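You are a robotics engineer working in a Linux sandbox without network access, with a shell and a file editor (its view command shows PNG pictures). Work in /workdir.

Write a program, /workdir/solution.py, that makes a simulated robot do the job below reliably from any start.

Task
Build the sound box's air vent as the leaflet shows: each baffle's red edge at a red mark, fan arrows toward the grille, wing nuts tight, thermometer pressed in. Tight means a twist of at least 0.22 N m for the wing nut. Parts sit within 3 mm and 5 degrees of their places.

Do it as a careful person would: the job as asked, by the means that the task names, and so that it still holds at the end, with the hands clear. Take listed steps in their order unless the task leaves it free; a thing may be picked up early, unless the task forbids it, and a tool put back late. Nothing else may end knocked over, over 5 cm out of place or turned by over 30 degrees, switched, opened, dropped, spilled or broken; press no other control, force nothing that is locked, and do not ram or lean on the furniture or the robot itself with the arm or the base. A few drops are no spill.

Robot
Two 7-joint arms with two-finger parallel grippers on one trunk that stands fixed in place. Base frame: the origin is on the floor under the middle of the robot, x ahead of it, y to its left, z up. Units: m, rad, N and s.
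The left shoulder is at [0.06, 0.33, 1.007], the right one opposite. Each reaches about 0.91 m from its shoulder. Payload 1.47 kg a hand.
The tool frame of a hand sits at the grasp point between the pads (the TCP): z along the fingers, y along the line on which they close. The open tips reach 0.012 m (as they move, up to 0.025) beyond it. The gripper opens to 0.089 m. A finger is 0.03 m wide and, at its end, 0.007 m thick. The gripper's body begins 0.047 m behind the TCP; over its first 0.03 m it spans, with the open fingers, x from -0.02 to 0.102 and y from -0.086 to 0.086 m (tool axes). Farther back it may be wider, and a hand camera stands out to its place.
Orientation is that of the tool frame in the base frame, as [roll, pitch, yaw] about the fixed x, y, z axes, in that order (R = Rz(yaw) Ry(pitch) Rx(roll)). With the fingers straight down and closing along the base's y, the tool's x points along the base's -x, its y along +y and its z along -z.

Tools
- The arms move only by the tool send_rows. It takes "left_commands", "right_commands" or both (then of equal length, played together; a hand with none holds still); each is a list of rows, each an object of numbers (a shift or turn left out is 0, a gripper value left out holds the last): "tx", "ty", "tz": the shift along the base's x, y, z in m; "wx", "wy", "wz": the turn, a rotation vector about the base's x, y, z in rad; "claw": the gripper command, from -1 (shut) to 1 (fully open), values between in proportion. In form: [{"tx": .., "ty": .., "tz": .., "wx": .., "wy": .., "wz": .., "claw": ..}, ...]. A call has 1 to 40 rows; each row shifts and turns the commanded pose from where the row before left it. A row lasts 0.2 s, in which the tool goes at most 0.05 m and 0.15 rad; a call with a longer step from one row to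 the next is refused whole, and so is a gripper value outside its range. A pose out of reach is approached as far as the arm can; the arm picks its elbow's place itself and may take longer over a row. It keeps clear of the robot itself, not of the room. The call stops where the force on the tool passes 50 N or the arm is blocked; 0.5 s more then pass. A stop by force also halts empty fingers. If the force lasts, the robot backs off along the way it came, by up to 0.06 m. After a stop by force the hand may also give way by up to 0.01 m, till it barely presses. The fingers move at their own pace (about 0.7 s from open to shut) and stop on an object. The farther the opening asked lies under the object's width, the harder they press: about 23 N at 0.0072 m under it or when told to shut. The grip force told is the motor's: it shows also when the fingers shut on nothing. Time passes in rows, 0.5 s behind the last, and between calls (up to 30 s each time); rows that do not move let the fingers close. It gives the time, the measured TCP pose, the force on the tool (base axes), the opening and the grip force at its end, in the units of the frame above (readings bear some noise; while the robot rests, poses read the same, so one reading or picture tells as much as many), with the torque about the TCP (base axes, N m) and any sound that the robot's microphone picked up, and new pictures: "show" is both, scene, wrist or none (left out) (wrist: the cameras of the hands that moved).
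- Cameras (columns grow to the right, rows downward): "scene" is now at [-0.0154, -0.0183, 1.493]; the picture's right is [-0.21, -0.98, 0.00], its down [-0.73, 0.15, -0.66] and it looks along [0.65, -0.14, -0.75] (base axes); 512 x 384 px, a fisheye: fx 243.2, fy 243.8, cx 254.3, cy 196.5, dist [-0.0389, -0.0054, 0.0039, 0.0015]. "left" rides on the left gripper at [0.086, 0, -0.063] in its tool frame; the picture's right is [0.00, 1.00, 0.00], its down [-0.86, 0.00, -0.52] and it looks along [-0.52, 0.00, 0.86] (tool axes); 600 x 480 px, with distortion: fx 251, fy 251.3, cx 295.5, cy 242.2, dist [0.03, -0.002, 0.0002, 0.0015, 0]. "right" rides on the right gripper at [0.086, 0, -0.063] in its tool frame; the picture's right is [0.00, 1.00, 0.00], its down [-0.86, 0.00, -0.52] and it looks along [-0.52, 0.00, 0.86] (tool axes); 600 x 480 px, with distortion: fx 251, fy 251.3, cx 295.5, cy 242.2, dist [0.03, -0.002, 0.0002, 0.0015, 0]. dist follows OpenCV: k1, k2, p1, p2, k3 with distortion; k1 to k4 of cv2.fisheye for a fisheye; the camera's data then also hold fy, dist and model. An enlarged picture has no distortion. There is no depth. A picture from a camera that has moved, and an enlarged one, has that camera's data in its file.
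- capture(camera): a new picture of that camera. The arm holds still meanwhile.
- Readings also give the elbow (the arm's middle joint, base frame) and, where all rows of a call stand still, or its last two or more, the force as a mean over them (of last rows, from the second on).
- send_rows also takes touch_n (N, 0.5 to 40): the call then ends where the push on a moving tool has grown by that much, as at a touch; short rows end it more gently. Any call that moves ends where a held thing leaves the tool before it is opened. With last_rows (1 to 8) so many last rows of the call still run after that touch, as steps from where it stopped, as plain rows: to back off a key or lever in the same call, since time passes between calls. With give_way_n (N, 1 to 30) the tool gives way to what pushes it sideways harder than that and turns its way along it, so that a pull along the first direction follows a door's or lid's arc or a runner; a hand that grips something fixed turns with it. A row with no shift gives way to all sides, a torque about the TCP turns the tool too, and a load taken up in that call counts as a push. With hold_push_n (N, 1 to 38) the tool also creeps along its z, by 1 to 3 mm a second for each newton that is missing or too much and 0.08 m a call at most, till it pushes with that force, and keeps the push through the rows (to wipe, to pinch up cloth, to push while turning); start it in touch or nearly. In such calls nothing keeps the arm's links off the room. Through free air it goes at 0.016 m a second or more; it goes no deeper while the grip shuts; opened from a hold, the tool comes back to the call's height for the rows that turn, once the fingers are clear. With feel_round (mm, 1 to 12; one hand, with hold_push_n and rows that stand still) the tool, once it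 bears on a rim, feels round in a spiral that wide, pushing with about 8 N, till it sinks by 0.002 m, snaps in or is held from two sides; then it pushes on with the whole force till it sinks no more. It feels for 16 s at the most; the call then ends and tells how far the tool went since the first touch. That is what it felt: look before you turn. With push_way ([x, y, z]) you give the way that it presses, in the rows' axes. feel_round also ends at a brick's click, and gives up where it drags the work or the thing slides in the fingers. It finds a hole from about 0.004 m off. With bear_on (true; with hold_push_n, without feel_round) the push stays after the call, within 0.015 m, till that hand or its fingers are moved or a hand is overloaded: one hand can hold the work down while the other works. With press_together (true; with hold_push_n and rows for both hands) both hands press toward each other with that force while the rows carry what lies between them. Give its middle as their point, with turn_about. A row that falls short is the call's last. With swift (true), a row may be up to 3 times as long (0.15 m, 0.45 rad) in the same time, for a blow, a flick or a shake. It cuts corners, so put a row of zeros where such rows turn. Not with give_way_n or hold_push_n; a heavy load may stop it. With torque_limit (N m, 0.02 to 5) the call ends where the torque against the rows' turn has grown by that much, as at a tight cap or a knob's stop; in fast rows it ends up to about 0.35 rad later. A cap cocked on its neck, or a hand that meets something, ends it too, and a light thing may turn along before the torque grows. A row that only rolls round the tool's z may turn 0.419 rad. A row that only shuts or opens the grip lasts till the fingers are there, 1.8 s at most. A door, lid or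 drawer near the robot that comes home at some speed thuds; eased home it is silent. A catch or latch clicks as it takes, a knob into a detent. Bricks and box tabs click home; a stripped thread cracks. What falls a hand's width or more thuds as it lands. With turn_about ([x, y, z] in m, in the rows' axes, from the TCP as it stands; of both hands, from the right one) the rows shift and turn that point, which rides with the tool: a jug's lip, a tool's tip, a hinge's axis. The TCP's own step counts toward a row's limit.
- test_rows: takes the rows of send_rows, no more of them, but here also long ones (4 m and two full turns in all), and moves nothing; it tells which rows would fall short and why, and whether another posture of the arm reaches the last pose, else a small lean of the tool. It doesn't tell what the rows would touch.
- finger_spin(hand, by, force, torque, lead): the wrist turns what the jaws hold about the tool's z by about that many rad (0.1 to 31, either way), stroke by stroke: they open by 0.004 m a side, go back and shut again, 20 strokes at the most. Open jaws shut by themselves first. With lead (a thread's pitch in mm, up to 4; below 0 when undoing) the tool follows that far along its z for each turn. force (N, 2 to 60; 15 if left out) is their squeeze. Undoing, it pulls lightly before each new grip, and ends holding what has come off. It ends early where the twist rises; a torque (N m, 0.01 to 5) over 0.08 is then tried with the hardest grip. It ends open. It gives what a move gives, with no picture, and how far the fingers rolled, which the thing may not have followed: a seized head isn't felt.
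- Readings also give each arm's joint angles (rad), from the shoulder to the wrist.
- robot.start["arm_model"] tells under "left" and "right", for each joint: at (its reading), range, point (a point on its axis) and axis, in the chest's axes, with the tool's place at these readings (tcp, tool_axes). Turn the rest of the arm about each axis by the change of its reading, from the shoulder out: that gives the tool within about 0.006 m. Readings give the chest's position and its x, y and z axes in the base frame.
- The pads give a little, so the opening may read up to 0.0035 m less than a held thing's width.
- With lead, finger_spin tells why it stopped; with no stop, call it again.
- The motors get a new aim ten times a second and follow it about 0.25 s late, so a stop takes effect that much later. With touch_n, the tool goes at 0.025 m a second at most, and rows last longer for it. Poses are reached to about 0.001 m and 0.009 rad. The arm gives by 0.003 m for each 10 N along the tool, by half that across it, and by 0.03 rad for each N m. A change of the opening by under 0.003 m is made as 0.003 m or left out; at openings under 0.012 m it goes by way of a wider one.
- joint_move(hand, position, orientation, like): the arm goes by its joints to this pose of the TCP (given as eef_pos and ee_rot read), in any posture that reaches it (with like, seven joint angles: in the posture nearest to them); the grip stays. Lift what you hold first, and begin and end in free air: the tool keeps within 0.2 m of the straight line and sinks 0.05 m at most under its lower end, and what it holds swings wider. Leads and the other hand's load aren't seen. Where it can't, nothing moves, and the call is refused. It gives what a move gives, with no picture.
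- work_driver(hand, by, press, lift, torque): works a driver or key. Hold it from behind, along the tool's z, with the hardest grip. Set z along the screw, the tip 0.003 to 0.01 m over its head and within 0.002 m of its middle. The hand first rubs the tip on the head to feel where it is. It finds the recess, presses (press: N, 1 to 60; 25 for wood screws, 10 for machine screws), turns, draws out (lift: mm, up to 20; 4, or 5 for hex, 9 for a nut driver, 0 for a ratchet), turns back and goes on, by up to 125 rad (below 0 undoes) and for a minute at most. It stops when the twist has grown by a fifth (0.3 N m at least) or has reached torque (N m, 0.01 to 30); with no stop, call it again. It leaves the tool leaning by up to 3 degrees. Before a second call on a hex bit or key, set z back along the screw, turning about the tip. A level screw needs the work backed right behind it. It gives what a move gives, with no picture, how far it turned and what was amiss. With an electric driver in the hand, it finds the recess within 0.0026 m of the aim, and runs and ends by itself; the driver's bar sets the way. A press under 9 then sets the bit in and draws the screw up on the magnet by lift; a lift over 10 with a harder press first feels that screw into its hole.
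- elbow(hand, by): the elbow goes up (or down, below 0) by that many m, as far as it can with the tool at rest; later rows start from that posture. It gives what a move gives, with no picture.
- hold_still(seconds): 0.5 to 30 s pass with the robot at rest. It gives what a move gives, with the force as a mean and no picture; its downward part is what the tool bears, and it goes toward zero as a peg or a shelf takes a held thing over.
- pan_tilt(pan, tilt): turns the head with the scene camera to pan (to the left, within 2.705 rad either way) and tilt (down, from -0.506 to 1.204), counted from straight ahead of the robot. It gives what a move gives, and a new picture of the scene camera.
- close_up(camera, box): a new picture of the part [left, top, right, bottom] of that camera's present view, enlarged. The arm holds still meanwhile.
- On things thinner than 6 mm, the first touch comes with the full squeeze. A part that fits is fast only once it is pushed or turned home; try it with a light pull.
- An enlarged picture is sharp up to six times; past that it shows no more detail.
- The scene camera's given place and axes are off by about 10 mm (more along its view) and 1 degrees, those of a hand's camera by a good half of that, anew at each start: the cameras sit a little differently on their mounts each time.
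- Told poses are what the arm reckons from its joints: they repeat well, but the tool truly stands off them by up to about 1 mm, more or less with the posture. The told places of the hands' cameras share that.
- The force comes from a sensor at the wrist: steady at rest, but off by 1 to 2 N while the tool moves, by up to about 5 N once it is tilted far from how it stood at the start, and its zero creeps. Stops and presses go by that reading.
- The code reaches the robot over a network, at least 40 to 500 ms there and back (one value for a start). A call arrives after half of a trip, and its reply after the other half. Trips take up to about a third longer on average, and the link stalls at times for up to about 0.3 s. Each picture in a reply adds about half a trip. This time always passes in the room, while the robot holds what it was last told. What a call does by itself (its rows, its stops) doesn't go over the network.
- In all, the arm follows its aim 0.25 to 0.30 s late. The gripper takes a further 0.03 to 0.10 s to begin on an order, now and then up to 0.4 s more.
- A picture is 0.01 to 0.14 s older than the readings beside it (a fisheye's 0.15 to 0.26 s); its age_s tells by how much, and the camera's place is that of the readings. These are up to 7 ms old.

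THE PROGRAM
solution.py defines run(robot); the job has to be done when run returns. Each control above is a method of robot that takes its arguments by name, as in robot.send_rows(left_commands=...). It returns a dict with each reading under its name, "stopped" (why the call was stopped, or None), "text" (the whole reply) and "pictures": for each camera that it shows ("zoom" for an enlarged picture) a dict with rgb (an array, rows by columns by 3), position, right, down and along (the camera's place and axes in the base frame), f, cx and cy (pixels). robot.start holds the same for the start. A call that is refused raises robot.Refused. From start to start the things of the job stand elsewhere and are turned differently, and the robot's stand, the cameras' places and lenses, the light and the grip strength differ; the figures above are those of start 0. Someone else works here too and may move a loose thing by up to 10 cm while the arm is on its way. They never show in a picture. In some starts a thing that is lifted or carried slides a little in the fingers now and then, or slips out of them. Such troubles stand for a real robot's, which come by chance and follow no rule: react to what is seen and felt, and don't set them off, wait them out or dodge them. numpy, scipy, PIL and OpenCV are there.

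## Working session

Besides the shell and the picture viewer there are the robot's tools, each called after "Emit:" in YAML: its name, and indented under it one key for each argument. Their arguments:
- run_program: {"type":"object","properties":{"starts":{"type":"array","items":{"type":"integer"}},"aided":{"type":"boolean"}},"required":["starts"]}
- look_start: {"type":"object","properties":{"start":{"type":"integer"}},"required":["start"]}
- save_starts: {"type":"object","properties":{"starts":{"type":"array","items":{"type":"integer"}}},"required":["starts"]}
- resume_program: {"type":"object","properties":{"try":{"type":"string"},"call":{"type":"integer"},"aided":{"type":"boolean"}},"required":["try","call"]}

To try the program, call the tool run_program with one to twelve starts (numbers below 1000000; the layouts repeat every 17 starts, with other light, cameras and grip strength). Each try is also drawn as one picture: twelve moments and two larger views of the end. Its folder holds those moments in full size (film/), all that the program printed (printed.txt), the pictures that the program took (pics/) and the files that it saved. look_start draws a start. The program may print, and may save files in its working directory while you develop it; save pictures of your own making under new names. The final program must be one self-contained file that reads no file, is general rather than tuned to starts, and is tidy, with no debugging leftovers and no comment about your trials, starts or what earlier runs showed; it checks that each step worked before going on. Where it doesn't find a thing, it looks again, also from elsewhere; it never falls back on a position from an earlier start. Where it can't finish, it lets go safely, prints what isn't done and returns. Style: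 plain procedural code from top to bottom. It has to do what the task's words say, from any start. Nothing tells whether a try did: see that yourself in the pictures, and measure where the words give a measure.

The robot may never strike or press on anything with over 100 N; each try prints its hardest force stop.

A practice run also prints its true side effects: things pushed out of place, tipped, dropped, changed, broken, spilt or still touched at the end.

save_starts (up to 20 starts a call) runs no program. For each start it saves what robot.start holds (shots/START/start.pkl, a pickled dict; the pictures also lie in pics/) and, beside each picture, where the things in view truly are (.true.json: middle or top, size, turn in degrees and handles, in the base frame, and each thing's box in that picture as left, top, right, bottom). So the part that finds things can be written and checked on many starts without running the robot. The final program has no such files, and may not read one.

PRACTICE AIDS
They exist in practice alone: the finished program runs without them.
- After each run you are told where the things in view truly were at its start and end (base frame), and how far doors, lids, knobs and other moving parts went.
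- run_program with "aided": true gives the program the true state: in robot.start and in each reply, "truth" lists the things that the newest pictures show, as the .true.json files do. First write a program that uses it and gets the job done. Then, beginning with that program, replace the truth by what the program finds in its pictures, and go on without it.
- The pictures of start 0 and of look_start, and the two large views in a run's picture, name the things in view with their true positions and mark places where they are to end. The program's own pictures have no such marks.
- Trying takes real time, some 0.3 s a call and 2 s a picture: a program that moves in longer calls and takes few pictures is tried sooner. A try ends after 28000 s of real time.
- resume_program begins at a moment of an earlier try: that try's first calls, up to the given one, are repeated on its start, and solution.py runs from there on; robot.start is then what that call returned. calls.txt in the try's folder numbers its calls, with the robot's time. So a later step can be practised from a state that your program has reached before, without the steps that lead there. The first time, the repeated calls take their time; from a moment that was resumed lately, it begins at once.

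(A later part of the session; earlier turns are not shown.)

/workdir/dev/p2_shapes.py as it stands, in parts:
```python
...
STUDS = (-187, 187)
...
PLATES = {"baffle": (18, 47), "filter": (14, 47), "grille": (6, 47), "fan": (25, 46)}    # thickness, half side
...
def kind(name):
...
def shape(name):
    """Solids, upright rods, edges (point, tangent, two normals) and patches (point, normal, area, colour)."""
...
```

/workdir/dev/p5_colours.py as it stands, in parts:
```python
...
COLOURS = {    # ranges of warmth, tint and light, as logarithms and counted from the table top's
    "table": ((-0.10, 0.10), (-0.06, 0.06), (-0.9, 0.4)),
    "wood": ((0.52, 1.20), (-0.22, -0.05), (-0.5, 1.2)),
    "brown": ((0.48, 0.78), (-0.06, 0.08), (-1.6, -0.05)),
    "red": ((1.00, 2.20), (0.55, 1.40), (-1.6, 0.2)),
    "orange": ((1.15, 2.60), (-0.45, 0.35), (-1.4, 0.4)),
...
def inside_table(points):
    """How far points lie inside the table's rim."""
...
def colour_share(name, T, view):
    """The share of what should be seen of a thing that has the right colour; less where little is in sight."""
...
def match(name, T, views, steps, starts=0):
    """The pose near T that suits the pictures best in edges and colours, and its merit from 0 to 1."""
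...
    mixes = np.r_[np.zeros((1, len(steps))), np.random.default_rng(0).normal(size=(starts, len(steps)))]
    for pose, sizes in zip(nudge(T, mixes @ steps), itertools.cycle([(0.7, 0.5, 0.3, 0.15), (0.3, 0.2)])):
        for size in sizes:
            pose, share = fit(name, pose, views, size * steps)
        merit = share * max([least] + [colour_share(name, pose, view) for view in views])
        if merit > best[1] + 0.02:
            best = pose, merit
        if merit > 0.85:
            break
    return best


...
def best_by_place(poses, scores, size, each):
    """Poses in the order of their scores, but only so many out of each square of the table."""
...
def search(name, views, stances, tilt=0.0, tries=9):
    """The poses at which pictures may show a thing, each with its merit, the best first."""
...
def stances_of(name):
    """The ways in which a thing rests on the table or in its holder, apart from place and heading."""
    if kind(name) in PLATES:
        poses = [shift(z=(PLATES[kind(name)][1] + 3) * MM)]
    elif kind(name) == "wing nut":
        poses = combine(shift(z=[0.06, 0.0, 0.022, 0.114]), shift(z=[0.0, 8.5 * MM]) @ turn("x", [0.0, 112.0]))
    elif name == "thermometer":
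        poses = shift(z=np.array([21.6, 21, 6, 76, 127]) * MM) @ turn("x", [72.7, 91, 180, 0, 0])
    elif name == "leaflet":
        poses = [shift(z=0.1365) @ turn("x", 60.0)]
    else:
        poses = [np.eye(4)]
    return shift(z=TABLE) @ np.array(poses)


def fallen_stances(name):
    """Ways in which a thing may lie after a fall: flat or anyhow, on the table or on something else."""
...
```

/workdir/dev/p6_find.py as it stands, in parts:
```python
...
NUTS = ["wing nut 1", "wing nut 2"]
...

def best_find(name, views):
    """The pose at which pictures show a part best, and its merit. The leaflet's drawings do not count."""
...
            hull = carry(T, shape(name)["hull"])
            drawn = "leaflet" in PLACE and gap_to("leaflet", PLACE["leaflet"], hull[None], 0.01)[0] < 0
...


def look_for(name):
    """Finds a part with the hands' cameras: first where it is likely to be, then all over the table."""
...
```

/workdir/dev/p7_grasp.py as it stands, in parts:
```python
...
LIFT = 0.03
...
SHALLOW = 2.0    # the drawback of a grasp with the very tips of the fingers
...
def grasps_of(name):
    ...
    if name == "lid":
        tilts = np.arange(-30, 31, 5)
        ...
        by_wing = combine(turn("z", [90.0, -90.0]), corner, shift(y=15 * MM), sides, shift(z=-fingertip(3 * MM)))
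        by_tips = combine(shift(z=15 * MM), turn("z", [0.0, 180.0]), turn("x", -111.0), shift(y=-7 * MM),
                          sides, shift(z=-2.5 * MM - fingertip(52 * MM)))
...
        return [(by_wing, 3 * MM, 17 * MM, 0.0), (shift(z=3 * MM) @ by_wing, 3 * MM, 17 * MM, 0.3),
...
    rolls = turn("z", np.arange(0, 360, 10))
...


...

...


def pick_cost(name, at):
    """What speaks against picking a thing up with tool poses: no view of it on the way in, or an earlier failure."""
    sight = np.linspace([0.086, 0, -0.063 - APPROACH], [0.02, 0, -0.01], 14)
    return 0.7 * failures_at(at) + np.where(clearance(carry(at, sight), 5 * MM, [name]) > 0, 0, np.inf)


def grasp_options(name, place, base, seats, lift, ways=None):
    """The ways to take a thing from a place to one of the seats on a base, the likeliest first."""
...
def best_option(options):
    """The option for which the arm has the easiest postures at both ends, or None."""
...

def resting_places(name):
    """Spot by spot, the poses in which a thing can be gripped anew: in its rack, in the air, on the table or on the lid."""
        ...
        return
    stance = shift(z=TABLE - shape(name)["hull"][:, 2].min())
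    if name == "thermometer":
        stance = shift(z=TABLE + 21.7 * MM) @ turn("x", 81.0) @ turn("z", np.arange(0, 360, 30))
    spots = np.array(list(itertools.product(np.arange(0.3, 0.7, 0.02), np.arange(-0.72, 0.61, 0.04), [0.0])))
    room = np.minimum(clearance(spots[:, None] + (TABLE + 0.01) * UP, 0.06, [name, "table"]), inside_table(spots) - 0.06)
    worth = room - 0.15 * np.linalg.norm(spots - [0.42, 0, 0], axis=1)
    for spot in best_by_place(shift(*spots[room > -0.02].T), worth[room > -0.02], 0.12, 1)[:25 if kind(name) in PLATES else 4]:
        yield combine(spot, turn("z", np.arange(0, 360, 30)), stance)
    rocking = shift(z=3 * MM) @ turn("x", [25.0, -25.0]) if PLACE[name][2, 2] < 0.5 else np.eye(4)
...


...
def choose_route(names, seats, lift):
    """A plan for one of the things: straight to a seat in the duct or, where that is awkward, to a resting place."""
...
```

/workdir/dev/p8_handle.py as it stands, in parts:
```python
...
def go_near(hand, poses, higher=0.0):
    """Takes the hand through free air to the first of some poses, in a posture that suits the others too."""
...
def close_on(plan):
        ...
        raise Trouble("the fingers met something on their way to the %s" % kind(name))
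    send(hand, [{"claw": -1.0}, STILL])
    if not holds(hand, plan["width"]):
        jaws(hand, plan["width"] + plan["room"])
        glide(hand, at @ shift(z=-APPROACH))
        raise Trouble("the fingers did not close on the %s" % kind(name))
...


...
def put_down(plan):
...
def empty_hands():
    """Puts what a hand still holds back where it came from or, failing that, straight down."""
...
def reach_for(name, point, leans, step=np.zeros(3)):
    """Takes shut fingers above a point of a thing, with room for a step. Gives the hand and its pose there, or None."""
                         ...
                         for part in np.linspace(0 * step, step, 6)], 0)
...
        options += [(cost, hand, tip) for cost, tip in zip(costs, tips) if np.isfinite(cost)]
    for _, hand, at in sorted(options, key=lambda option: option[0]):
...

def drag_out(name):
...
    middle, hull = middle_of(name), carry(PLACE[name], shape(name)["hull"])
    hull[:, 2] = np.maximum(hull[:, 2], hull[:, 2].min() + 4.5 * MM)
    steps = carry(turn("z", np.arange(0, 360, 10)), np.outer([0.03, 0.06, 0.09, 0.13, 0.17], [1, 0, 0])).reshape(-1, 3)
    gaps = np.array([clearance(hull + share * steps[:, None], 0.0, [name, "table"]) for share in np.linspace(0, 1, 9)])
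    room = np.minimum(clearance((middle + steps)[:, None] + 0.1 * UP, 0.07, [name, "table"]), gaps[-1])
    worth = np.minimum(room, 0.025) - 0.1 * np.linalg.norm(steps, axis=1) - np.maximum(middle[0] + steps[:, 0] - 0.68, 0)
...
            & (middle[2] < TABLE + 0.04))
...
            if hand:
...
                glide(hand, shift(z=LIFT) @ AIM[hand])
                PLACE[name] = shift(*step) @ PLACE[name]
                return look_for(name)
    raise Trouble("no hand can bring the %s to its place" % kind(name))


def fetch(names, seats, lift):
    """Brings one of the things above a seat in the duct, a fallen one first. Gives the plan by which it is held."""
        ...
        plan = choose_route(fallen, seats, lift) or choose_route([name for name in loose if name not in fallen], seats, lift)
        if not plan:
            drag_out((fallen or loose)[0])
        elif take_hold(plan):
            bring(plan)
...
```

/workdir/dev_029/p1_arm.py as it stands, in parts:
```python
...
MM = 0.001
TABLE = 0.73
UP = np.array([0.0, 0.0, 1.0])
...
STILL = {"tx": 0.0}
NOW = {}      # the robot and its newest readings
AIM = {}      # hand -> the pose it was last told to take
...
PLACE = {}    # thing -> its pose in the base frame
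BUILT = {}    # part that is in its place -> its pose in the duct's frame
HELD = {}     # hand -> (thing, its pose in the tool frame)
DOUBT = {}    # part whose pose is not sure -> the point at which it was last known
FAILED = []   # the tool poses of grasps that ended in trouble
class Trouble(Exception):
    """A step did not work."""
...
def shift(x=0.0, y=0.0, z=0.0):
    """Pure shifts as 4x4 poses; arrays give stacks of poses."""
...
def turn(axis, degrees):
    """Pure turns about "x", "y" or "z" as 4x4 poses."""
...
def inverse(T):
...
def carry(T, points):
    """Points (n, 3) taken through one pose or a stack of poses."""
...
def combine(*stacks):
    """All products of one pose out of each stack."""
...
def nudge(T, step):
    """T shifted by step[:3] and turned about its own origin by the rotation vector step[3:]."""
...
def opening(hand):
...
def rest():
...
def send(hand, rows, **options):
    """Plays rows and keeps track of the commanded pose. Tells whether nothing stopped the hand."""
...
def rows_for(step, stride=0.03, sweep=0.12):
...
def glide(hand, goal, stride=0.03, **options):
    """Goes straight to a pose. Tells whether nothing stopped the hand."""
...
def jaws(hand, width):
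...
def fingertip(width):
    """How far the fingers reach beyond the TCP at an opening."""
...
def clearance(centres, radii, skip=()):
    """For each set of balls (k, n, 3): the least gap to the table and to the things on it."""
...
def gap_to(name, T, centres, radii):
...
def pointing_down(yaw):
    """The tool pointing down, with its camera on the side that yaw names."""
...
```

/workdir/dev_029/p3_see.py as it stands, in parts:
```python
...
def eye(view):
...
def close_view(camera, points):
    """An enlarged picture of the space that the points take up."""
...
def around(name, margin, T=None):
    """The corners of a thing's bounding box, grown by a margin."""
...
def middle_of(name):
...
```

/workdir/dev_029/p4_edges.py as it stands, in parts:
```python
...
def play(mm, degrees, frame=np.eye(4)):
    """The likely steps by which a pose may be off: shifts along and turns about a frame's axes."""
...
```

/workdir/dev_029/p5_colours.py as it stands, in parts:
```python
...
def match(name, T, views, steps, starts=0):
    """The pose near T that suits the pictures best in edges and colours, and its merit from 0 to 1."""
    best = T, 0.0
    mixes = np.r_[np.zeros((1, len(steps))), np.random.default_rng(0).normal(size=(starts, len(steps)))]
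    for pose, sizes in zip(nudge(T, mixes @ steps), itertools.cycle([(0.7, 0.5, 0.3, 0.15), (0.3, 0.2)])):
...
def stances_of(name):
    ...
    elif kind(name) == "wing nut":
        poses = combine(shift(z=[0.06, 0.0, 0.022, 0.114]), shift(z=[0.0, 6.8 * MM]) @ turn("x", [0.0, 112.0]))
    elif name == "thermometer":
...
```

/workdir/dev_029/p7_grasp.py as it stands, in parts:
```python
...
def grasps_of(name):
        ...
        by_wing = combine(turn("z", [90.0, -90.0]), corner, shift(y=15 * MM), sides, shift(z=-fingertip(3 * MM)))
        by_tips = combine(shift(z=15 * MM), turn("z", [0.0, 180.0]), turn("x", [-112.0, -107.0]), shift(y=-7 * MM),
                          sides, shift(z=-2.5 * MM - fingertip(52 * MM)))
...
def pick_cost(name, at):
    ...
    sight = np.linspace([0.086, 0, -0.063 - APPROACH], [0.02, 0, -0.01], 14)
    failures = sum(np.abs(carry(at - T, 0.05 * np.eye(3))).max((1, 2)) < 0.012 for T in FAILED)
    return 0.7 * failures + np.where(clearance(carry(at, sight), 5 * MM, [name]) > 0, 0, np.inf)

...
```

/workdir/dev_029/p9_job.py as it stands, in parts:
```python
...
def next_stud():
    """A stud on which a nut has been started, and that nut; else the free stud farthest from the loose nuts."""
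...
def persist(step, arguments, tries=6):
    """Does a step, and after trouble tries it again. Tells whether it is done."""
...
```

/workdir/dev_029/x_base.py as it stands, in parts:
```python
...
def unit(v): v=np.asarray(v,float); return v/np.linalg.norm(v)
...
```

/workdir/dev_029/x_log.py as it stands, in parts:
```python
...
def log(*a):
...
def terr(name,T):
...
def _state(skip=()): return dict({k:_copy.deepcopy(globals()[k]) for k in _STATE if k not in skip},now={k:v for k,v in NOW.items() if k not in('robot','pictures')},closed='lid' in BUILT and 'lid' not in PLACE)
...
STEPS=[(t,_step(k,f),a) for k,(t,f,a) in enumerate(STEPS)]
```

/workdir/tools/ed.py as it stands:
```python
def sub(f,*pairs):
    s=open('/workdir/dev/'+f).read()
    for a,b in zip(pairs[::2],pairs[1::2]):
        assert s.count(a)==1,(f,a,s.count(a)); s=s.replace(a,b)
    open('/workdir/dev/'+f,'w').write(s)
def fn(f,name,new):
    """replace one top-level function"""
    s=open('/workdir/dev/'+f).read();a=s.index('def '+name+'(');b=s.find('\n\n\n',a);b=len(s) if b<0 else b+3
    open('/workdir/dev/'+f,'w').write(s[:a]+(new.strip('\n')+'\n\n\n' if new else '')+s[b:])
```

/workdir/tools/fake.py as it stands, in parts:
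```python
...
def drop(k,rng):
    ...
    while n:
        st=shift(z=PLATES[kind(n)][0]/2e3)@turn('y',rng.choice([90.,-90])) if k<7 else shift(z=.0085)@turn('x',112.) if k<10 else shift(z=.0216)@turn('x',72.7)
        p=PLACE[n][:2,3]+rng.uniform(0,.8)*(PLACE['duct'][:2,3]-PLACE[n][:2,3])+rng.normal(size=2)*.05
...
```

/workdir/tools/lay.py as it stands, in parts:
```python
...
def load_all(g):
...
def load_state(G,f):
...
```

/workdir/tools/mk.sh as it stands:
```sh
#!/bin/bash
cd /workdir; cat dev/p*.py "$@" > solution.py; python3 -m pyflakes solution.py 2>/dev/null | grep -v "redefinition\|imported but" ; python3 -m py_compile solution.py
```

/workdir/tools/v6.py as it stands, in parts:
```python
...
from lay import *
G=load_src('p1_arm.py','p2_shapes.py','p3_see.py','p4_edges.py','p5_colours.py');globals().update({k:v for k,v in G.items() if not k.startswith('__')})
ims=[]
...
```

View /workdir/pics/m.png

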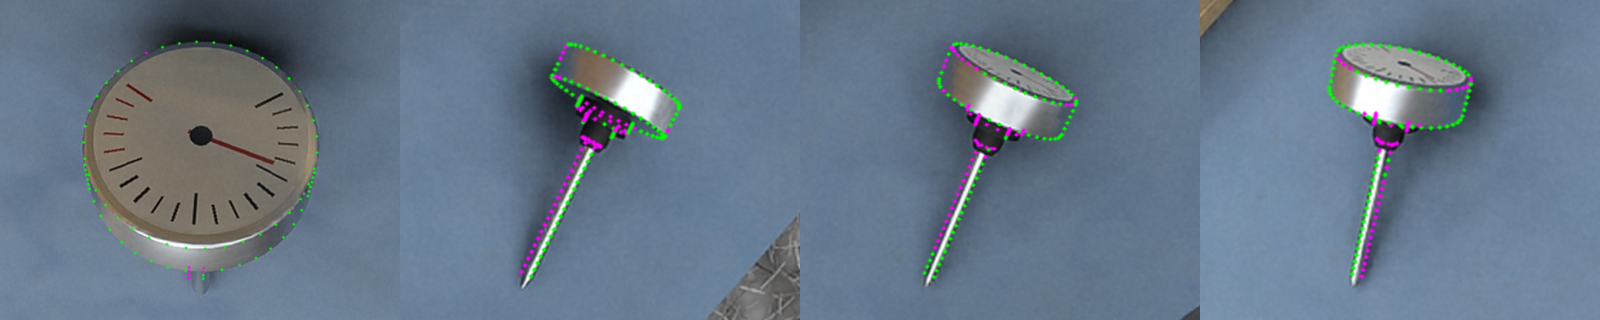

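```bash
cd /workdir; export OMP_NUM_THREADS=1; grep -n "hull = hull\[carry" dev/p5_colours.py; python3 - <<'E'
import sys;sys.path.insert(0,'tools')
from ed import *
sub('p5_colours.py','''    best = T, 0.0
    mixes''','''    best, least = (T, 0.0), 0.6 * (list(COLOURS).index("steel") in shape(name)["patches"][:, 7])
    mixes''','share * max(colour_share(name, pose, view) for view in views)','share * max([least] + [colour_share(name, pose, view) for view in views])',
'shift(z=[0.0, 6.8 * MM])','shift(z=[0.0, 8.5 * MM])')
fn('p6_find.py','best_find','''def best_find(name, views):
    """The pose at which pictures show a part best, and its merit. The leaflet's drawings do not count."""
    best, most = np.eye(4), 0.0
    for stances, tilt, tries, lead in ((stances_of(name), 0.0, 9, 1.0), (fallen_stances(name), 12.0, 15, 1.15)):
        needed = lead * most
        for T, merit in search(name, views, stances, tilt, tries) if most < 0.7 else ():
            hull = carry(T, shape(name)["hull"])
            drawn = "leaflet" in PLACE and gap_to("leaflet", PLACE["leaflet"], hull[None], 0.01)[0] < 0
            if merit > max(most, needed) and hull[:, 2].min() > TABLE - 6 * MM and not drawn:
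                best, most = T, merit
    if 0.2 < most < 0.7:
        T, merit = match(name, best, views, play(3, 12), 30)
        if merit > 1.15 * most:
            return T, merit
    return best, most
''')
sub('p7_grasp.py','''        return [(by_wing, 3 * MM, 17 * MM, 0.0), (shift(z=3 * MM) @ by_wing, 3 * MM, 17 * MM, 0.3),
                (by_tips, 38 * MM, 14 * MM, SHALLOW)]''','''        astride = combine(shift(z=13 * MM), turn("x", np.arange(-35, 36, 10)), sides, shift(z=3 * MM - fingertip(38 * MM)))
        return [(by_wing, 3 * MM, 17 * MM, 0.0), (shift(z=3 * MM) @ by_wing, 3 * MM, 17 * MM, 0.3),
                (astride, 38 * MM, 12 * MM, 1.5), (by_tips, 38 * MM, 12 * MM, SHALLOW)]''',
'''def pick_cost(name, at):''','''def failures_at(poses):
    return sum(np.abs(carry(poses - T, 0.05 * np.eye(3))).max((1, 2)) < 0.012 for T in FAILED)


def pick_cost(name, at):''','''    failures = sum(np.abs(carry(at - T, 0.05 * np.eye(3))).max((1, 2)) < 0.012 for T in FAILED)
    return 0.7 * failures + np''','''    return 0.7 * failures_at(at) + np''',
'turn("x", [-112.0, -107.0])','turn("x", -111.0)')
fn('p8_handle.py','drag_out','''def drag_out(name):
    """Draws a fallen thing to where there is more room to take it, with the fingertips behind it or else on top of it."""
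    middle, hull = middle_of(name), carry(PLACE[name], shape(name)["hull"])
    hull[:, 2] = np.maximum(hull[:, 2], hull[:, 2].min() + 4.5 * MM)
    steps = carry(turn("z", np.arange(0, 360, 10)), np.outer([0.03, 0.06, 0.09, 0.13, 0.17], [1, 0, 0])).reshape(-1, 3)
    gaps = np.array([clearance(hull + share * steps[:, None], 0.0, [name, "table"]) for share in np.linspace(0, 1, 9)])
    room = np.minimum(clearance((middle + steps)[:, None] + 0.1 * UP, 0.07, [name, "table"]), gaps[-1])
    worth = np.minimum(room, 0.025) - 0.1 * np.linalg.norm(steps, axis=1) - np.maximum(middle[0] + steps[:, 0] - 0.68, 0)
    worth += np.random.default_rng(len(FAILED)).uniform(0, 0.004, len(steps))
    fine = ((gaps.min(0) > min(gaps[0, 0], 0) - 2 * MM) & (inside_table(middle + steps) > shape(name)["radius"] + 0.03)
            & (middle[2] < TABLE + 0.04))
    steps = steps[fine][np.argsort(-worth[fine])]
    for some in (steps[:8], steps[8:24]):
        for share, step in itertools.product((1.0, 0.75, 0.5, 0.0), some):
            back = share * (np.max((middle - hull) @ unit(step)) + 0.017) * unit(step)
            stroke = step + share * 0.008 * unit(step)
            hand, at = reach_for(name, middle - back + 8 * MM * UP, [0, 15, 30, 45], stroke)
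            if hand:
                DOUBT[name] = middle + step / 2
                FAILED.append(at)
                if not glide(hand, shift(z=-0.024) @ at, 0.003, touch_n=3):
                    send(hand, [STILL] * 2 + rows_for(np.r_[stroke, 0, 0, 0], 0.005), hold_push_n=3, push_way=[0, 0, -1])
                glide(hand, shift(z=LIFT) @ AIM[hand])
                PLACE[name] = shift(*step) @ PLACE[name]
                return look_for(name)
    raise Trouble("no hand can bring the %s to its place" % kind(name))
''')
sub('p8_handle.py','''        options += [(cost, hand, tip) for cost, tip in zip(costs, tips) if np.isfinite(cost)]''','''        costs += 0.7 * failures_at(tips) + np.abs(tips[:, :3, 0] @ unit(step)) + 2 * np.any(step) * np.abs(tips[:, 2, 0])
        options += [(cost, hand, tip) for cost, tip in zip(costs, tips) if np.isfinite(cost)]''')
s=open('tools/fake.py').read().replace('shift(z=.0068)','shift(z=.0085)');open('tools/fake.py','w').write(s)
E
cat > tools/nutplan.py <<'E'
"""nutplan.py pkl N : plans for random fallen nuts"""
import sys,time;sys.path.insert(0,'tools')
from lay import *
G=load_all(globals());load_state(G,sys.argv[1]);rng=np.random.default_rng(1)
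for f in ('park','jaws','go_near','glide','send'): G[f]=lambda *a,**k:None
G['look_for']=lambda n:None
o=G['reach_for'];L=[]
def rf(n,p,l,s):
    r=o(n,p,l,s)
    if r[0]: L.append('push%.0f(back %.0f, tilt %.0f)'%(np.linalg.norm(s)*1e3,np.linalg.norm((p-middle_of(n))[:2])*1e3,np.degrees(np.arccos(-r[1][2,2]))));AIM[r[0]]=r[1]
    return r
G['reach_for']=rf
n=[b for b in NUTS if b not in BUILT][0];x,_=next_stud();home=PLACE['nut holder']@shift(-.03)
for k in range(int(sys.argv[2])):
    while 1:
        p=home[:2,3]+rng.uniform(0,1)**2*(PLACE['duct'][:2,3]-home[:2,3])+rng.normal(size=2)*.06
        T=shift(*p,TABLE+.0085)@turn('z',rng.uniform(0,360))@turn('x',112.);H=carry(T,shape(n)['hull']);H[:,2]=TABLE+.0045
        if clearance(H[None],0.,['table',n])[0]>0: break
    PLACE[n]=T;L.clear();t=time.time();FAILED.clear()
    try:
        for _ in range(4):
            pl=choose_route([n],shift(x*MM,0,.12)@turn('z',np.arange(0,360,30)),.03)
            if pl: L.append('PLAN %s %.1f'%(pl['hand'],pl['cost']));break
            drag_out(n)
    except Trouble as e: L.append('FAIL')
    print(p.round(2),*L,'%.0fs'%(time.time()-t),flush=True)
E
(timeout 400 python3 tools/nutplan.py '029_start63/step9_*.pkl' 14 > /tmp/fa.txt 2>&1 &); timeout 400 python3 tools/nutplan.py '029_start56/step9_453.pkl' 14; echo; cat /tmp/fa.txt
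```

```text
91:        hull = hull[carry(inverse(eye(view)), hull)[:, 2] > 0.02]
[ 0.58 -0.03] push68(back 29, tilt 30) PLAN right 9.0 1s
[ 0.82 -0.07] FAIL 7s
[ 0.61 -0.19] PLAN right 8.5 1s
[ 0.61 -0.05] push68(back 30, tilt 45) PLAN right 8.4 2s
[ 0.76 -0.32] push38(back 33, tilt 0) push30(back 0, tilt 0) push38(back 33, tilt 0) push30(back 0, tilt 0) 7s
[ 0.61 -0.23] push94(back 18, tilt 0) PLAN right 8.4 8s
[ 0.65 -0.32] push178(back 37, tilt 0) PLAN right 8.4 2s
[ 0.8  -0.22] push60(back 0, tilt 15) push38(back 36, tilt 15) push38(back 27, tilt 15) push38(back 28, tilt 0) 9s
[ 0.65 -0.23] push136(back 28, tilt 30) PLAN left 9.5 3s
[ 0.65 -0.22] push138(back 33, tilt 30) PLAN right 8.9 1s
[ 0.61 -0.16] push98(back 37, tilt 45) PLAN right 8.4 2s
[ 0.77 -0.39] push178(back 37, tilt 30) PLAN right 8.4 1s
[ 0.78 -0.26] FAIL 6s
[ 0.82 -0.06] FAIL 7s

[ 0.71 -0.24] push30(back 0, tilt 15) push30(back 0, tilt 0) push38(back 36, tilt 0) push30(back 0, tilt 0) 19s
[ 0.52 -0.09] push68(back 29, tilt 45) PLAN left 8.7 2s
[ 0.77 -0.13] push38(back 37, tilt 15) push38(back 29, tilt 45) push38(back 30, tilt 15) push38(back 33, tilt 45) 2s
[ 0.7  -0.13] FAIL 16s
```

```bash
cd /workdir; export OMP_NUM_THREADS=1; pkill -f nutplan; python3 - <<'E'
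import sys;sys.path.insert(0,'tools')
from ed import *
sub('p7_grasp.py','''def resting_places(name):''','''def open_spots(name):
    """Spots on the table with room for a thing, the handiest first."""
    spots = np.array(list(itertools.product(np.arange(0.3, 0.7, 0.02), np.arange(-0.72, 0.61, 0.04), [TABLE])))
    room = np.minimum(clearance(spots[:, None] + 0.01 * UP, 0.06, [name, "table"]), inside_table(spots) - 0.06)
    worth = room - 0.15 * np.linalg.norm(spots - [0.42, 0, TABLE], axis=1)
    return best_by_place(shift(*spots[room > -0.02].T), worth[room > -0.02], 0.12, 1)


def resting_places(name):''','''    stance = shift(z=TABLE - shape(name)["hull"][:, 2].min())
    if name == "thermometer":
        stance = shift(z=TABLE + 21.7 * MM) @ turn("x", 81.0) @ turn("z", np.arange(0, 360, 30))
    spots = np.array(list(itertools.product(np.arange(0.3, 0.7, 0.02), np.arange(-0.72, 0.61, 0.04), [0.0])))
    room = np.minimum(clearance(spots[:, None] + (TABLE + 0.01) * UP, 0.06, [name, "table"]), inside_table(spots) - 0.06)
    worth = room - 0.15 * np.linalg.norm(spots - [0.42, 0, 0], axis=1)
    for spot in best_by_place(shift(*spots[room > -0.02].T), worth[room > -0.02], 0.12, 1)[:25 if kind(name) in PLATES else 4]:
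''','''    stance = shift(z=-shape(name)["hull"][:, 2].min())
    if name == "thermometer":
        stance = shift(z=21.7 * MM) @ turn("x", 81.0) @ turn("z", np.arange(0, 360, 30))
    for spot in open_spots(name)[:25 if kind(name) in PLATES else 4]:
''')
s=open('dev/p7_grasp.py').read().rstrip('\n')+'''


def lift_out(name):
    """A plan that takes a nut, by whatever the fingers get hold of, from a tight or far spot to an open one."""
    hub, leans, headings = (PLACE[name] @ shift(z=7 * MM))[:3, 3], np.arange(0, 46, 9), turn("z", np.arange(0, 360, 15))
    tips = combine(shift(*(hub - 3 * MM * UP)), headings, shift(y=(leans / 3 - 15) * MM) @ turn("x", leans), shift(y=15 * MM),
                   pointing_down(np.array([90.0, -90.0])), shift(z=-fingertip(50 * MM)))
    seats = combine(open_spots(name)[:1], headings[::4], shift(*(7 * MM * UP - hub)), PLACE[name])
    plan = best_option(grasp_options(name, PLACE[name], None, seats, LIFT, [(inverse(PLACE[name]) @ tips, 38 * MM, 12 * MM, SHALLOW)]))
    return plan and dict(plan, anyhow=True)


'''
open('dev/p7_grasp.py','w').write(s)
sub('p8_handle.py','''    send(hand, [{"claw": -1.0}, STILL])
''','''    send(hand, [{"claw": -1.0}, STILL])
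    if plan.get("anyhow"):
        plan["width"] = opening(hand)
''','''        if not plan:
            drag_out((fallen or loose)[0])
''','''        if not plan and names == NUTS:
            plan = lift_out(loose[0])
        if not plan:
            drag_out((fallen or loose)[0])
''')
s=open('tools/nutplan.py').read().replace("            drag_out(n)\n","""            pl=lift_out(n)
            if pl: L.append('LIFT %s%.0f'%(pl['hand'][0],np.degrees(np.arccos(min(1,-(pl['from']@pl['grasp'])[2,2])))));PLACE[n]=nudge(pl['seat'],[0,0,-.001,0,0,rng.uniform(-3,3)]);continue
            drag_out(n)
""");open('tools/nutplan.py','w').write(s)
E
(timeout 300 python3 tools/nutplan.py '029_start63/step9_*.pkl' 16 > /tmp/fa.txt 2>&1 &); timeout 300 python3 tools/nutplan.py '029_start56/step9_453.pkl' 16; sleep 45; echo; cat /tmp/fa.txt
```

```text
[ 0.58 -0.03] LIFT r9 PLAN left 8.3 1s
[ 0.82 -0.07] FAIL 6s
[ 0.61 -0.19] PLAN right 8.5 1s
[ 0.61 -0.05] LIFT r27 PLAN left 8.3 1s
[ 0.6  -0.19] LIFT r9 PLAN left 9.0 1s
[ 0.63 -0.17] push94(back 14, tilt 45) PLAN right 9.2 4s
[ 0.75 -0.32] FAIL 7s
[ 0.65 -0.22] LIFT r27 PLAN left 8.3 1s
[ 0.64 -0.11] push90(back 0, tilt 45) PLAN left 8.3 6s
[ 0.61 -0.13] LIFT r27 PLAN left 8.3 1s
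[ 0.66 -0.28] LIFT r18 PLAN left 8.3 1s
[ 0.77 -0.3 ] LIFT r0 PLAN right 8.4 1s
[ 0.89 -0.22] FAIL 3s
[ 0.65 -0.32] LIFT r18 PLAN left 8.3 1s
[ 0.84 -0.33] LIFT r27 PLAN left 8.3 1s
[ 0.64 -0.22] LIFT r27 PLAN left 9.0 1s

[ 0.71 -0.24] push30(back 0, tilt 15) LIFT r9 PLAN left 8.2 5s
[ 0.62 -0.31] FAIL 13s
[ 0.75 -0.26] LIFT r9 PLAN right 8.7 1s
[ 0.79 -0.33] PLAN right 9.3 1s
[ 0.75 -0.35] PLAN right 9.1 1s
[ 0.71 -0.19] FAIL 13s
[ 0.58 -0.28] FAIL 17s
[ 0.61 -0.35] push36(back 27, tilt 15) push36(back 27, tilt 0) push138(back 36, tilt 0) PLAN right 8.5 5s
[ 0.5  -0.15] LIFT r18 PLAN left 8.2 1s
[ 0.6  -0.28] FAIL 5s
[ 0.74 -0.31] LIFT r9 PLAN left 8.2 1s
[ 0.76 -0.19] LIFT r18 PLAN left 8.2 1s
[ 0.63 -0.37] push178(back 36, tilt 30) PLAN right 8.5 1s
[ 0.84 -0.27] LIFT r27 PLAN left 8.2 1s
[ 0.55 -0.19] push94(back 17, tilt 45) PLAN left 8.2 4s
[ 0.77 -0.27] PLAN right 9.0 1s
```

```bash
cd /workdir; export OMP_NUM_THREADS=1; pkill -f nutplan; python3 - <<'E'
import sys;sys.path.insert(0,'tools')
from ed import *
fn('p7_grasp.py','lift_out','''def lift_out(name):
    """A plan that takes a nut, by whatever the fingers get hold of, from a tight or far spot to an open one."""
    hub, headings = (PLACE[name] @ shift(z=7 * MM))[:3, 3], turn("z", np.arange(0, 360, 10))
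    corners = [shift(y=-inset * MM) @ turn("x", lean) @ shift(y=15 * MM)
               for inset, lean in itertools.product((3, 8, 13, 18, 24), range(0, 46, 7)) if inset * np.tan(np.radians(lean)) < 6.1]
    tips = combine(shift(*(hub - 3 * MM * UP)), headings, corners, pointing_down(np.array([90.0, -90.0])))
    grasps = inverse(PLACE[name]) @ tips
    needed = 2 * np.abs(carry(inverse(grasps), shape(name)["edges"][:, :3])[..., 1]).max(1)
    ways = [(grasps[needed < width] @ shift(z=-fingertip(width)), width, 4 * MM, SHALLOW) for width in (0.03, 0.037, 0.046)]
    seats = combine(open_spots(name)[:1], headings[::6], shift(*(7 * MM * UP - hub)), PLACE[name])
    plan = best_option(grasp_options(name, PLACE[name], None, seats, LIFT, ways))
    return plan and dict(plan, anyhow=True)
''')
E
(timeout 300 python3 tools/nutplan.py '029_start63/step9_*.pkl' 16 > /tmp/fa.txt 2>&1 &); timeout 300 python3 tools/nutplan.py '029_start56/step9_453.pkl' 16 | tr '\n' ';'; sleep 45; echo; cat /tmp/fa.txt | tr '\n' ';'
```

```text
[ 0.58 -0.03] LIFT r7 PLAN left 8.3 2s;[ 0.82 -0.07] FAIL 6s;[ 0.61 -0.19] PLAN right 8.5 1s;[ 0.61 -0.05] LIFT r14 PLAN left 8.3 2s;[ 0.6  -0.19] LIFT r7 PLAN left 9.0 1s;[ 0.63 -0.17] LIFT r28 PLAN right 8.8 1s;[ 0.67 -0.22] FAIL 14s;[ 0.8  -0.28] LIFT r21 PLAN left 8.3 1s;[ 0.65 -0.32] LIFT r14 PLAN left 8.3 2s;[ 0.85 -0.33] LIFT r21 PLAN left 9.0 1s;[ 0.65 -0.22] LIFT r28 PLAN right 8.9 2s;[ 0.64 -0.11] push90(back 0, tilt 45) PLAN left 8.3 6s;[ 0.61 -0.13] LIFT r14 PLAN right 8.4 2s;[ 0.66 -0.28] LIFT r21 PLAN left 9.0 1s;[ 0.77 -0.3 ] LIFT r14 PLAN left 8.3 1s;[ 0.89 -0.22] FAIL 3s;
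[ 0.71 -0.24] LIFT r0 PLAN left 8.2 2s;[ 0.62 -0.31] FAIL 12s;[ 0.75 -0.26] LIFT r7 PLAN right 8.7 1s;[ 0.79 -0.33] PLAN right 9.3 1s;[ 0.75 -0.35] PLAN right 9.1 1s;[ 0.71 -0.19] FAIL 12s;[ 0.58 -0.28] FAIL 17s;[ 0.61 -0.35] push36(back 27, tilt 15) LIFT r14 PLAN left 8.2 4s;[ 0.71 -0.19] FAIL 12s;[ 0.71 -0.15] FAIL 12s;[ 0.6  -0.28] FAIL 5s;[ 0.74 -0.31] LIFT r7 PLAN left 8.2 1s;[ 0.76 -0.19] LIFT r21 PLAN left 8.2 1s;[ 0.63 -0.37] LIFT r0 PLAN right 8.7 2s;
```

```bash
cd /workdir; cat > dev/x_nut.py <<'E'

_run=run
def _cycle(k):
    x=min(STUDS,key=lambda x:(PLACE['duct']@shift(x*MM))[1,3])
    plan=fetch(NUTS,shift(x*MM,0,.12)@turn('z',np.arange(0,360,30)),.03);hand,name=plan['hand'],plan['name']
    close_view(hand,around(name,.03));log('RESULT holds',k,terr(name,PLACE[name]))
    if k==4: return put_down(dict(plan,seat=shift(.12,0,.114)@plan['seat']@shift(z=-.12)))
    rng=np.random.default_rng([k,int(PLACE['duct'][0,3]*1e3)])
    spot=[PLACE['duct']@shift(-.1,.17,.05),PLACE['nut holder']@shift(z=.1),PLACE['duct']@shift(-.14,.08,.13),PLACE['duct']@shift(-.12,.02,.15)][k]
    T=shift(*(spot[:3,3]+[*rng.normal(size=2)*.01,.03]))@pointing_down(rng.uniform(-40,40))@turn('x',rng.uniform(-25,25))@turn('y',-15.)
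    go_near(hand,[T]);HELD.pop(hand);jaws(hand,.03);rest();DOUBT[name]=PLACE.pop(name)[:3,3];NOW.pop('plan');log('RESULT dropped',k)
def _safe(k):
    if not persist(_cycle,(k,),4):
        log('RESULT lost',k);empty_hands()
        n=next(n for n in NUTS if n not in BUILT and (n not in PLACE or PLACE[n][2,2]<.98 or PLACE[n][2,3]<TABLE+.05));BUILT[n]=np.eye(4);PLACE.pop(n,0);DOUBT.pop(n,0)
        if all(n in BUILT for n in NUTS): return False
        persist(_cycle,(k,),2)
    return True
STEPS[:]=[STEPS[7]];_sb=stand_back
def stand_back():
    for k in range(5):
        pickle.dump(_state(),open('cycle%d_%d.pkl'%(k,NOW['_n']),'wb'))
        if not _safe(k): break
    _sb()
E
tools/mk.sh dev/x_log.py dev/x_nut.py
```

```text
(no output)
```

Emit:
run_program:
  starts: [1,4,5,13]
  aided: true

```text
start 1: the program ran to its end; ended at 508 s after 255 calls; force stops 0; side effects: none; picture: runs/030_start1/film.png
truly, at the start (base frame, m): plywood duct middle [0.581, -0.095, 0.79], turned -87.0 degrees; green grille middle [0.408, -0.412, 0.781], turned -89.0 degrees; fan middle [0.357, -0.592, 0.776], turned 136.0 degrees; baffle board middle [0.447, 0.319, 0.781], turned -78.0 degrees; baffle board middle [0.458, 0.271, 0.781], turned -78.0 degrees; baffle board middle [0.468, 0.222, 0.781], turned -78.0 degrees; baffle board middle [0.479, 0.173, 0.781], turned -78.0 degrees; dust filter middle [0.407, -0.352, 0.781], turned -89.0 degrees; duct lid middle [0.352, -0.094, 0.746], turned -91.0 degrees; wing nut middle [0.624, -0.345, 0.799], turned 8.0 degrees; wing nut middle [0.631, -0.399, 0.799], turned 8.0 degrees; dial thermometer middle [0.525, -0.541, 0.742], turned 26.0 degrees; baffle holder middle [0.463, 0.246, 0.741], turned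 -78.0 degrees; fan holder middle [0.408, -0.417, 0.741], turned -89.0 degrees; wing nut holder middle [0.632, -0.404, 0.762], turned -82.0 degrees
truly, at the end (base frame, m): plywood duct middle [0.581, -0.095, 0.79], turned -87.0 degrees; green grille middle [0.408, -0.412, 0.781], turned -89.0 degrees; fan middle [0.357, -0.592, 0.776], turned 136.0 degrees; baffle board middle [0.447, 0.319, 0.781], turned -78.0 degrees; baffle board middle [0.458, 0.271, 0.781], turned -78.0 degrees; baffle board middle [0.468, 0.222, 0.781], turned -78.0 degrees; baffle board middle [0.479, 0.173, 0.781], turned -78.0 degrees; dust filter middle [0.407, -0.352, 0.781], turned -89.0 degrees; duct lid middle [0.581, -0.095, 0.851], turned -87.0 degrees; wing nut middle [0.517, -0.231, 0.742], turned 1.0 degrees; wing nut middle [0.585, -0.163, 0.853], turned 154.0 degrees; dial thermometer middle [0.525, -0.541, 0.742], turned 26.0 degrees; fan holder middle [0.408, -0.417, 0.741], turned -89.0 degrees
The air vent is built.

start 4: the program ran to its end; ended at 489 s after 252 calls; force stops 0; side effects: none; picture: runs/030_start4/film.png
truly, at the start (base frame, m): plywood duct middle [0.599, 0.008, 0.79], turned -93.0 degrees; green grille middle [0.53, -0.33, 0.781], turned -90.0 degrees; fan middle [0.506, -0.53, 0.776], turned -11.0 degrees; baffle board middle [0.579, 0.445, 0.781], turned -61.0 degrees; baffle board middle [0.603, 0.401, 0.781], turned -61.0 degrees; baffle board middle [0.628, 0.357, 0.781], turned -61.0 degrees; baffle board middle [0.652, 0.313, 0.781], turned -61.0 degrees; dust filter middle [0.53, -0.27, 0.781], turned -90.0 degrees; duct lid middle [0.452, 0.003, 0.746], turned -91.0 degrees; wing nut middle [0.641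, -0.266, 0.799], turned 1.0 degrees; wing nut middle [0.641, -0.321, 0.799], turned 1.0 degrees; dial thermometer middle [0.784, -0.374, 0.742], turned 119.0 degrees; baffle holder middle [0.616, 0.379, 0.741], turned -61.0 degrees; fan holder middle [0.53, -0.335, 0.741], turned -90.0 degrees
truly, at the end (base frame, m): plywood duct middle [0.599, 0.008, 0.79], turned -93.0 degrees; green grille middle [0.53, -0.33, 0.781], turned -90.0 degrees; fan middle [0.506, -0.53, 0.776], turned -11.0 degrees; baffle board middle [0.579, 0.445, 0.781], turned -61.0 degrees; baffle board middle [0.603, 0.401, 0.781], turned -61.0 degrees; baffle board middle [0.628, 0.357, 0.781], turned -61.0 degrees; baffle board middle [0.652, 0.313, 0.781], turned -61.0 degrees; dust filter middle [0.53, -0.27, 0.781], turned -90.0 degrees; duct lid middle [0.599, 0.008, 0.851], turned -92.0 degrees; wing nut middle [0.597, -0.057, 0.853], turned -92.0 degrees; wing nut middle [0.513, -0.122, 0.739], turned -149.0 degrees; dial thermometer middle [0.784, -0.374, 0.742], turned 119.0 degrees
The air vent is built.

start 5: the program ran to its end; ended at 976 s after 500 calls; force stops 0; side effects: none; picture: runs/030_start5/film.png
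truly, at the start (base frame, m): plywood duct middle [0.699, -0.002, 0.79], turned -79.0 degrees; green grille middle [0.574, -0.333, 0.781], turned -93.0 degrees; fan middle [0.641, -0.465, 0.776], turned -102.0 degrees; baffle board middle [0.664, 0.45, 0.781], turned -105.0 degrees; baffle board middle [0.651, 0.402, 0.781], turned -105.0 degrees; baffle board middle [0.638, 0.354, 0.781], turned -105.0 degrees; baffle board middle [0.624, 0.306, 0.781], turned -105.0 degrees; dust filter middle [0.578, -0.273, 0.781], turned -93.0 degrees; duct lid middle [0.493, -0.02, 0.746], turned -88.0 degrees; wing nut middle [0.716, -0.255, 0.799], turned -3.0 degrees; dial thermometer middle [0.886, -0.356, 0.742], turned -79.0 degrees; fan holder middle [0.574, -0.338, 0.741], turned -93.0 degrees; wing nut holder middle [0.713, -0.315, 0.762], turned -93.0 degrees
truly, at the end (base frame, m): plywood duct middle [0.684, 0.0, 0.79], turned -81.0 degrees; green grille middle [0.574, -0.333, 0.781], turned -93.0 degrees; fan middle [0.641, -0.465, 0.776], turned -102.0 degrees; baffle board middle [0.664, 0.45, 0.781], turned -105.0 degrees; baffle board middle [0.651, 0.402, 0.781], turned -105.0 degrees; baffle board middle [0.638, 0.354, 0.781], turned -105.0 degrees; baffle board middle [0.624, 0.306, 0.781], turned -105.0 degrees; dust filter middle [0.578, -0.273, 0.781], turned -93.0 degrees; duct lid middle [0.683, 0.0, 0.851], turned -81.0 degrees; wing nut middle [0.455, -0.057, 0.739], turned 24.0 degrees; wing nut middle [0.696, -0.067, 0.853], turned 9.0 degrees; dial thermometer middle [0.886, -0.356, 0.742], turned -79.0 degrees
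Trouble: the right hand does not reach
Trouble: the right hand does not reach
Trouble: the right hand does not reach
Trouble: the right hand does not reach
Trouble: the wing nut slipped out of the fingers
Trouble: the right hand does not reach
Trouble: the wing nut is not where it was
The air vent is built.

start 13: the program crashed; ended at 675 s after 328 calls; force stops 0; side effects: none; picture: runs/030_start13/film.png
truly, at the start (base frame, m): plywood duct middle [0.634, -0.161, 0.79], turned -94.0 degrees; green grille middle [0.467, -0.491, 0.781], turned -85.0 degrees; fan middle [0.431, -0.614, 0.776], turned -94.0 degrees; baffle board middle [0.589, 0.283, 0.781], turned -70.0 degrees; baffle board middle [0.607, 0.236, 0.781], turned -70.0 degrees; baffle board middle [0.624, 0.189, 0.781], turned -70.0 degrees; baffle board middle [0.641, 0.142, 0.781], turned -70.0 degrees; dust filter middle [0.462, -0.431, 0.781], turned -85.0 degrees; duct lid middle [0.459, -0.149, 0.746], turned -87.0 degrees; wing nut middle [0.652, -0.466, 0.799], turned -1.0 degrees; dial thermometer middle [0.648, -0.586, 0.742], turned 117.0 degrees; fan holder middle [0.468, -0.496, 0.741], turned -85.0 degrees
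truly, at the end (base frame, m): plywood duct middle [0.634, -0.161, 0.79], turned -94.0 degrees; green grille middle [0.467, -0.491, 0.781], turned -85.0 degrees; fan middle [0.431, -0.614, 0.776], turned -94.0 degrees; baffle board middle [0.589, 0.283, 0.781], turned -70.0 degrees; baffle board middle [0.607, 0.236, 0.781], turned -70.0 degrees; baffle board middle [0.624, 0.189, 0.781], turned -70.0 degrees; baffle board middle [0.641, 0.142, 0.781], turned -70.0 degrees; dust filter middle [0.462, -0.431, 0.781], turned -85.0 degrees; duct lid middle [0.634, -0.162, 0.851], turned -94.0 degrees; wing nut middle [0.6, -0.299, 0.853], turned 173.0 degrees; wing nut middle [0.652, -0.465, 0.799], turned -1.0 degrees; dial thermometer middle [0.648, -0.586, 0.742], turned 117.0 degrees; wing nut holder middle [0.652, -0.471, 0.762], turned -91.0 degrees; fan holder middle [0.468, -0.496, 0.741], turned -85.0 degrees; leaflet middle [0.915, -0.149, 0.863], turned -93.0 degrees
Trouble: the right hand does not reach
Trouble: the right hand does not reach
Trouble: the right hand does not reach
Trouble: the right hand does not reach
Traceback (most recent call last):
  File "solution.py", line 2025, in run
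    stand_back()
    ~~~~~~~~~~^^
  File "solution.py", line 2108, in stand_back
    if not _safe(k): break
           ~~~~~^^^
  File "solution.py", line 2100, in _safe
    n=next(n for n in NUTS if n not in BUILT and (n not in PLACE or PLACE[n][2,2]<.98 or PLACE[n][2,3]<TABLE+.05));BUILT[n]=np.eye(4);PLACE.pop(n,0);DOUBT.pop(n,0)
StopIteration
```

```bash
cd /workdir; for d in runs/030*; do echo $d; grep -h "TROUBLE\|RESULT\|PLAN.*nut" $d/log.txt | sed 's/wing nut/n/' | cut -c1-100 | head -30; done
```

```text
runs/030_start1
[91 185] PLAN  n 1 right to duct cost 0.3 grasp (-24.5 0.0 28.2 | 180.0 0.0 0.0) 0.4s
[104 206] RESULT holds 0 ERR(-0.1 0.2 -0.5 yaw 0 tilt 0/0)
[110 217] RESULT dropped 0
[121 229] PLAN  n 2 right to duct cost 0.4 grasp (-24.5 0.0 28.2 | 180.0 0.0 0.0) 0.4s
[134 256] RESULT holds 1 ERR(0.1 0.1 -1.0 yaw 0 tilt 0/0)
[138 263] RESULT dropped 1
[148 274] PLAN  n 2 right to duct cost 0.3 grasp (24.5 -0.0 28.2 | 180.0 0.0 180.0) 0.4s
[160 298] RESULT holds 2 ERR(-0.0 0.3 -0.2 yaw -1 tilt 0/0)
[164 304] RESULT dropped 2
[174 316] PLAN  n 1 right to duct cost 0.5 grasp (24.5 0.0 28.2 | 180.0 0.0 0.0) 0.4s
[187 364] RESULT holds 3 ERR(0.2 0.5 -0.8 yaw -0 tilt 0/0)
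[191 371] RESULT dropped 3
[201 382] PLAN  n 1 right to None cost 7.7 grasp (0.0 25.9 12.6 | 0.0 -69.0 90.0) 2.7s
[234 461] PLAN  n 1 right to duct cost 0.4 grasp (24.5 0.0 28.2 | 180.0 0.0 0.0) 0.3s
[246 486] RESULT holds 4 ERR(0.6 -0.4 -0.4 yaw -1 tilt 0/0)
runs/030_start13
[100 229] PLAN  n 1 right to duct cost 0.4 grasp (24.5 -0.0 28.2 | 180.0 0.0 180.0) 0.7s
[116 256] RESULT holds 0 ERR(0.6 1.0 -0.6 yaw 0 tilt 0/0)
[121 263] RESULT dropped 0
[134 280] PLAN  n 1 right to None cost 8.2 grasp (-0.0 25.9 12.6 | 0.0 69.0 -90.0) 1.2s
[170 344] PLAN  n 2 right to duct cost 0.4 grasp (24.5 -0.0 28.2 | 180.0 0.0 180.0) 0.6s
[184 371] RESULT holds 1 ERR(0.1 1.0 0.1 yaw -0 tilt 0/5)
[184 371] TROUBLE the right hand does not reach
[215 440] PLAN  n 2 right to duct cost 0.4 grasp (-24.5 -0.0 28.2 | 180.0 0.0 180.0) 0.6s
[229 468] RESULT holds 1 ERR(0.4 0.3 -0.2 yaw -0 tilt 0/3)
[229 468] TROUBLE the right hand does not reach
[260 534] PLAN  n 1 right to duct cost 0.5 grasp (-24.5 0.0 28.2 | 180.0 0.0 0.0) 1.6s
[274 564] RESULT holds 1 ERR(0.2 0.8 -1.2 yaw 0 tilt 0/1)
[274 564] TROUBLE the right hand does not reach
[306 630] PLAN  n 1 right to duct cost 0.6 grasp (24.5 0.0 31.2 | 180.0 0.0 0.0) 1.6s
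[320 658] RESULT holds 1 ERR(0.8 1.1 -1.1 yaw 0 tilt 0/0)
[320 658] TROUBLE the right hand does not reach
[320 658] RESULT lost 1
runs/030_start4
[101 211] PLAN  n 2 right to duct cost 0.4 grasp (24.5 0.0 28.2 | 180.0 0.0 0.0) 0.8s
[117 242] RESULT holds 0 ERR(0.6 1.1 -1.1 yaw -0 tilt 0/0)
[122 251] RESULT dropped 0
[135 267] PLAN  n 1 right to duct cost 0.4 grasp (24.5 0.0 28.2 | 180.0 0.0 0.0) 0.7s
[149 294] RESULT holds 1 ERR(0.2 1.0 -1.5 yaw -0 tilt 0/0)
[153 302] RESULT dropped 1
[166 319] PLAN  n 1 right to duct cost 0.4 grasp (24.5 0.0 28.2 | 180.0 0.0 0.0) 0.4s
[180 347] RESULT holds 2 ERR(0.1 0.8 -1.0 yaw 0 tilt 0/4)
[184 354] RESULT dropped 2
[196 368] PLAN  n 2 right to duct cost 0.4 grasp (-24.5 -0.0 28.2 | 180.0 0.0 180.0) 0.2s
[211 418] RESULT holds 3 ERR(-0.2 -0.1 -1.0 yaw 0 tilt 0/0)
[215 425] RESULT dropped 3
[227 439] PLAN  n 2 right to duct cost 0.4 grasp (-24.5 -0.0 28.2 | 180.0 0.0 180.0) 0.2s
[241 465] RESULT holds 4 ERR(0.3 -0.3 -0.6 yaw -0 tilt 0/0)
runs/030_start5
[119 237] PLAN  n 2 right to duct cost 0.5 grasp (-24.5 0.0 28.2 | 180.0 0.0 0.0) 0.3s
[136 267] RESULT holds 0 ERR(-0.6 0.3 -0.1 yaw -0 tilt 0/0)
[141 275] RESULT dropped 0
[154 292] PLAN  n 1 right to duct cost 0.5 grasp (-24.5 0.0 28.2 | 180.0 0.0 0.0) 0.4s
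[169 319] RESULT holds 1 ERR(-0.7 0.1 -0.8 yaw 0 tilt 0/0)
[169 319] TROUBLE the right hand does not reach
[202 395] PLAN  n 2 right to duct cost 0.5 grasp (24.5 -0.0 28.2 | 180.0 0.0 180.0) 0.7s
[218 425] RESULT holds 1 ERR(-0.3 0.0 -0.6 yaw 1 tilt 0/0)
[218 425] TROUBLE the right hand does not reach
[253 500] PLAN  n 2 right to duct cost 0.6 grasp (-24.5 0.0 28.2 | 180.0 0.0 0.0) 0.8s
[268 530] RESULT holds 1 ERR(-0.4 0.1 -0.1 yaw -0 tilt 0/0)
[268 530] TROUBLE the right hand does not reach
[302 605] PLAN  n 2 right to duct cost 0.6 grasp (24.5 0.0 28.2 | 180.0 0.0 0.0) 0.6s
[317 634] RESULT holds 1 ERR(-0.5 0.7 0.6 yaw -0 tilt 0/4)
[317 634] TROUBLE the right hand does not reach
[317 634] RESULT lost 1
[325 651] PLAN  n 1 right to duct cost 0.9 grasp (24.5 0.0 28.2 | 180.0 0.0 0.0) 0.5s
[337 670] TROUBLE the n slipped out of the fingers
[365 732] PLAN  n 1 right to duct cost 0.9 grasp (24.5 0.0 28.2 | 180.0 0.0 0.0) 0.4s
[379 759] RESULT holds 1 ERR(0.2 0.7 -0.3 yaw -0 tilt 0/0)
[379 759] TROUBLE the right hand does not reach
[379 759] PLAN  n 1 right to duct cost 0.8 grasp (24.5 -0.0 28.2 | 180.0 0.0 180.0) 0.2s
[385 768] TROUBLE the n is not where it was
[412 831] PLAN  n 1 right to duct cost 0.6 grasp (24.5 -0.0 28.2 | 180.0 0.0 180.0) 0.2s
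[426 856] RESULT holds 2 ERR(0.4 0.7 -1.0 yaw -0 tilt 0/0)
[430 862] RESULT dropped 2
[442 876] PLAN  n 1 right to duct cost 0.8 grasp (-24.5 0.0 28.2 | 180.0 0.0 0.0) 0.3s
[458 908] RESULT holds 3 ERR(0.0 0.5 -0.7 yaw 0 tilt 0/0)
[462 914] RESULT dropped 3
[475 929] PLAN  n 1 right to duct cost 0.8 grasp (24.5 -0.0 28.2 | 180.0 0.0 180.0) 0.2s
```

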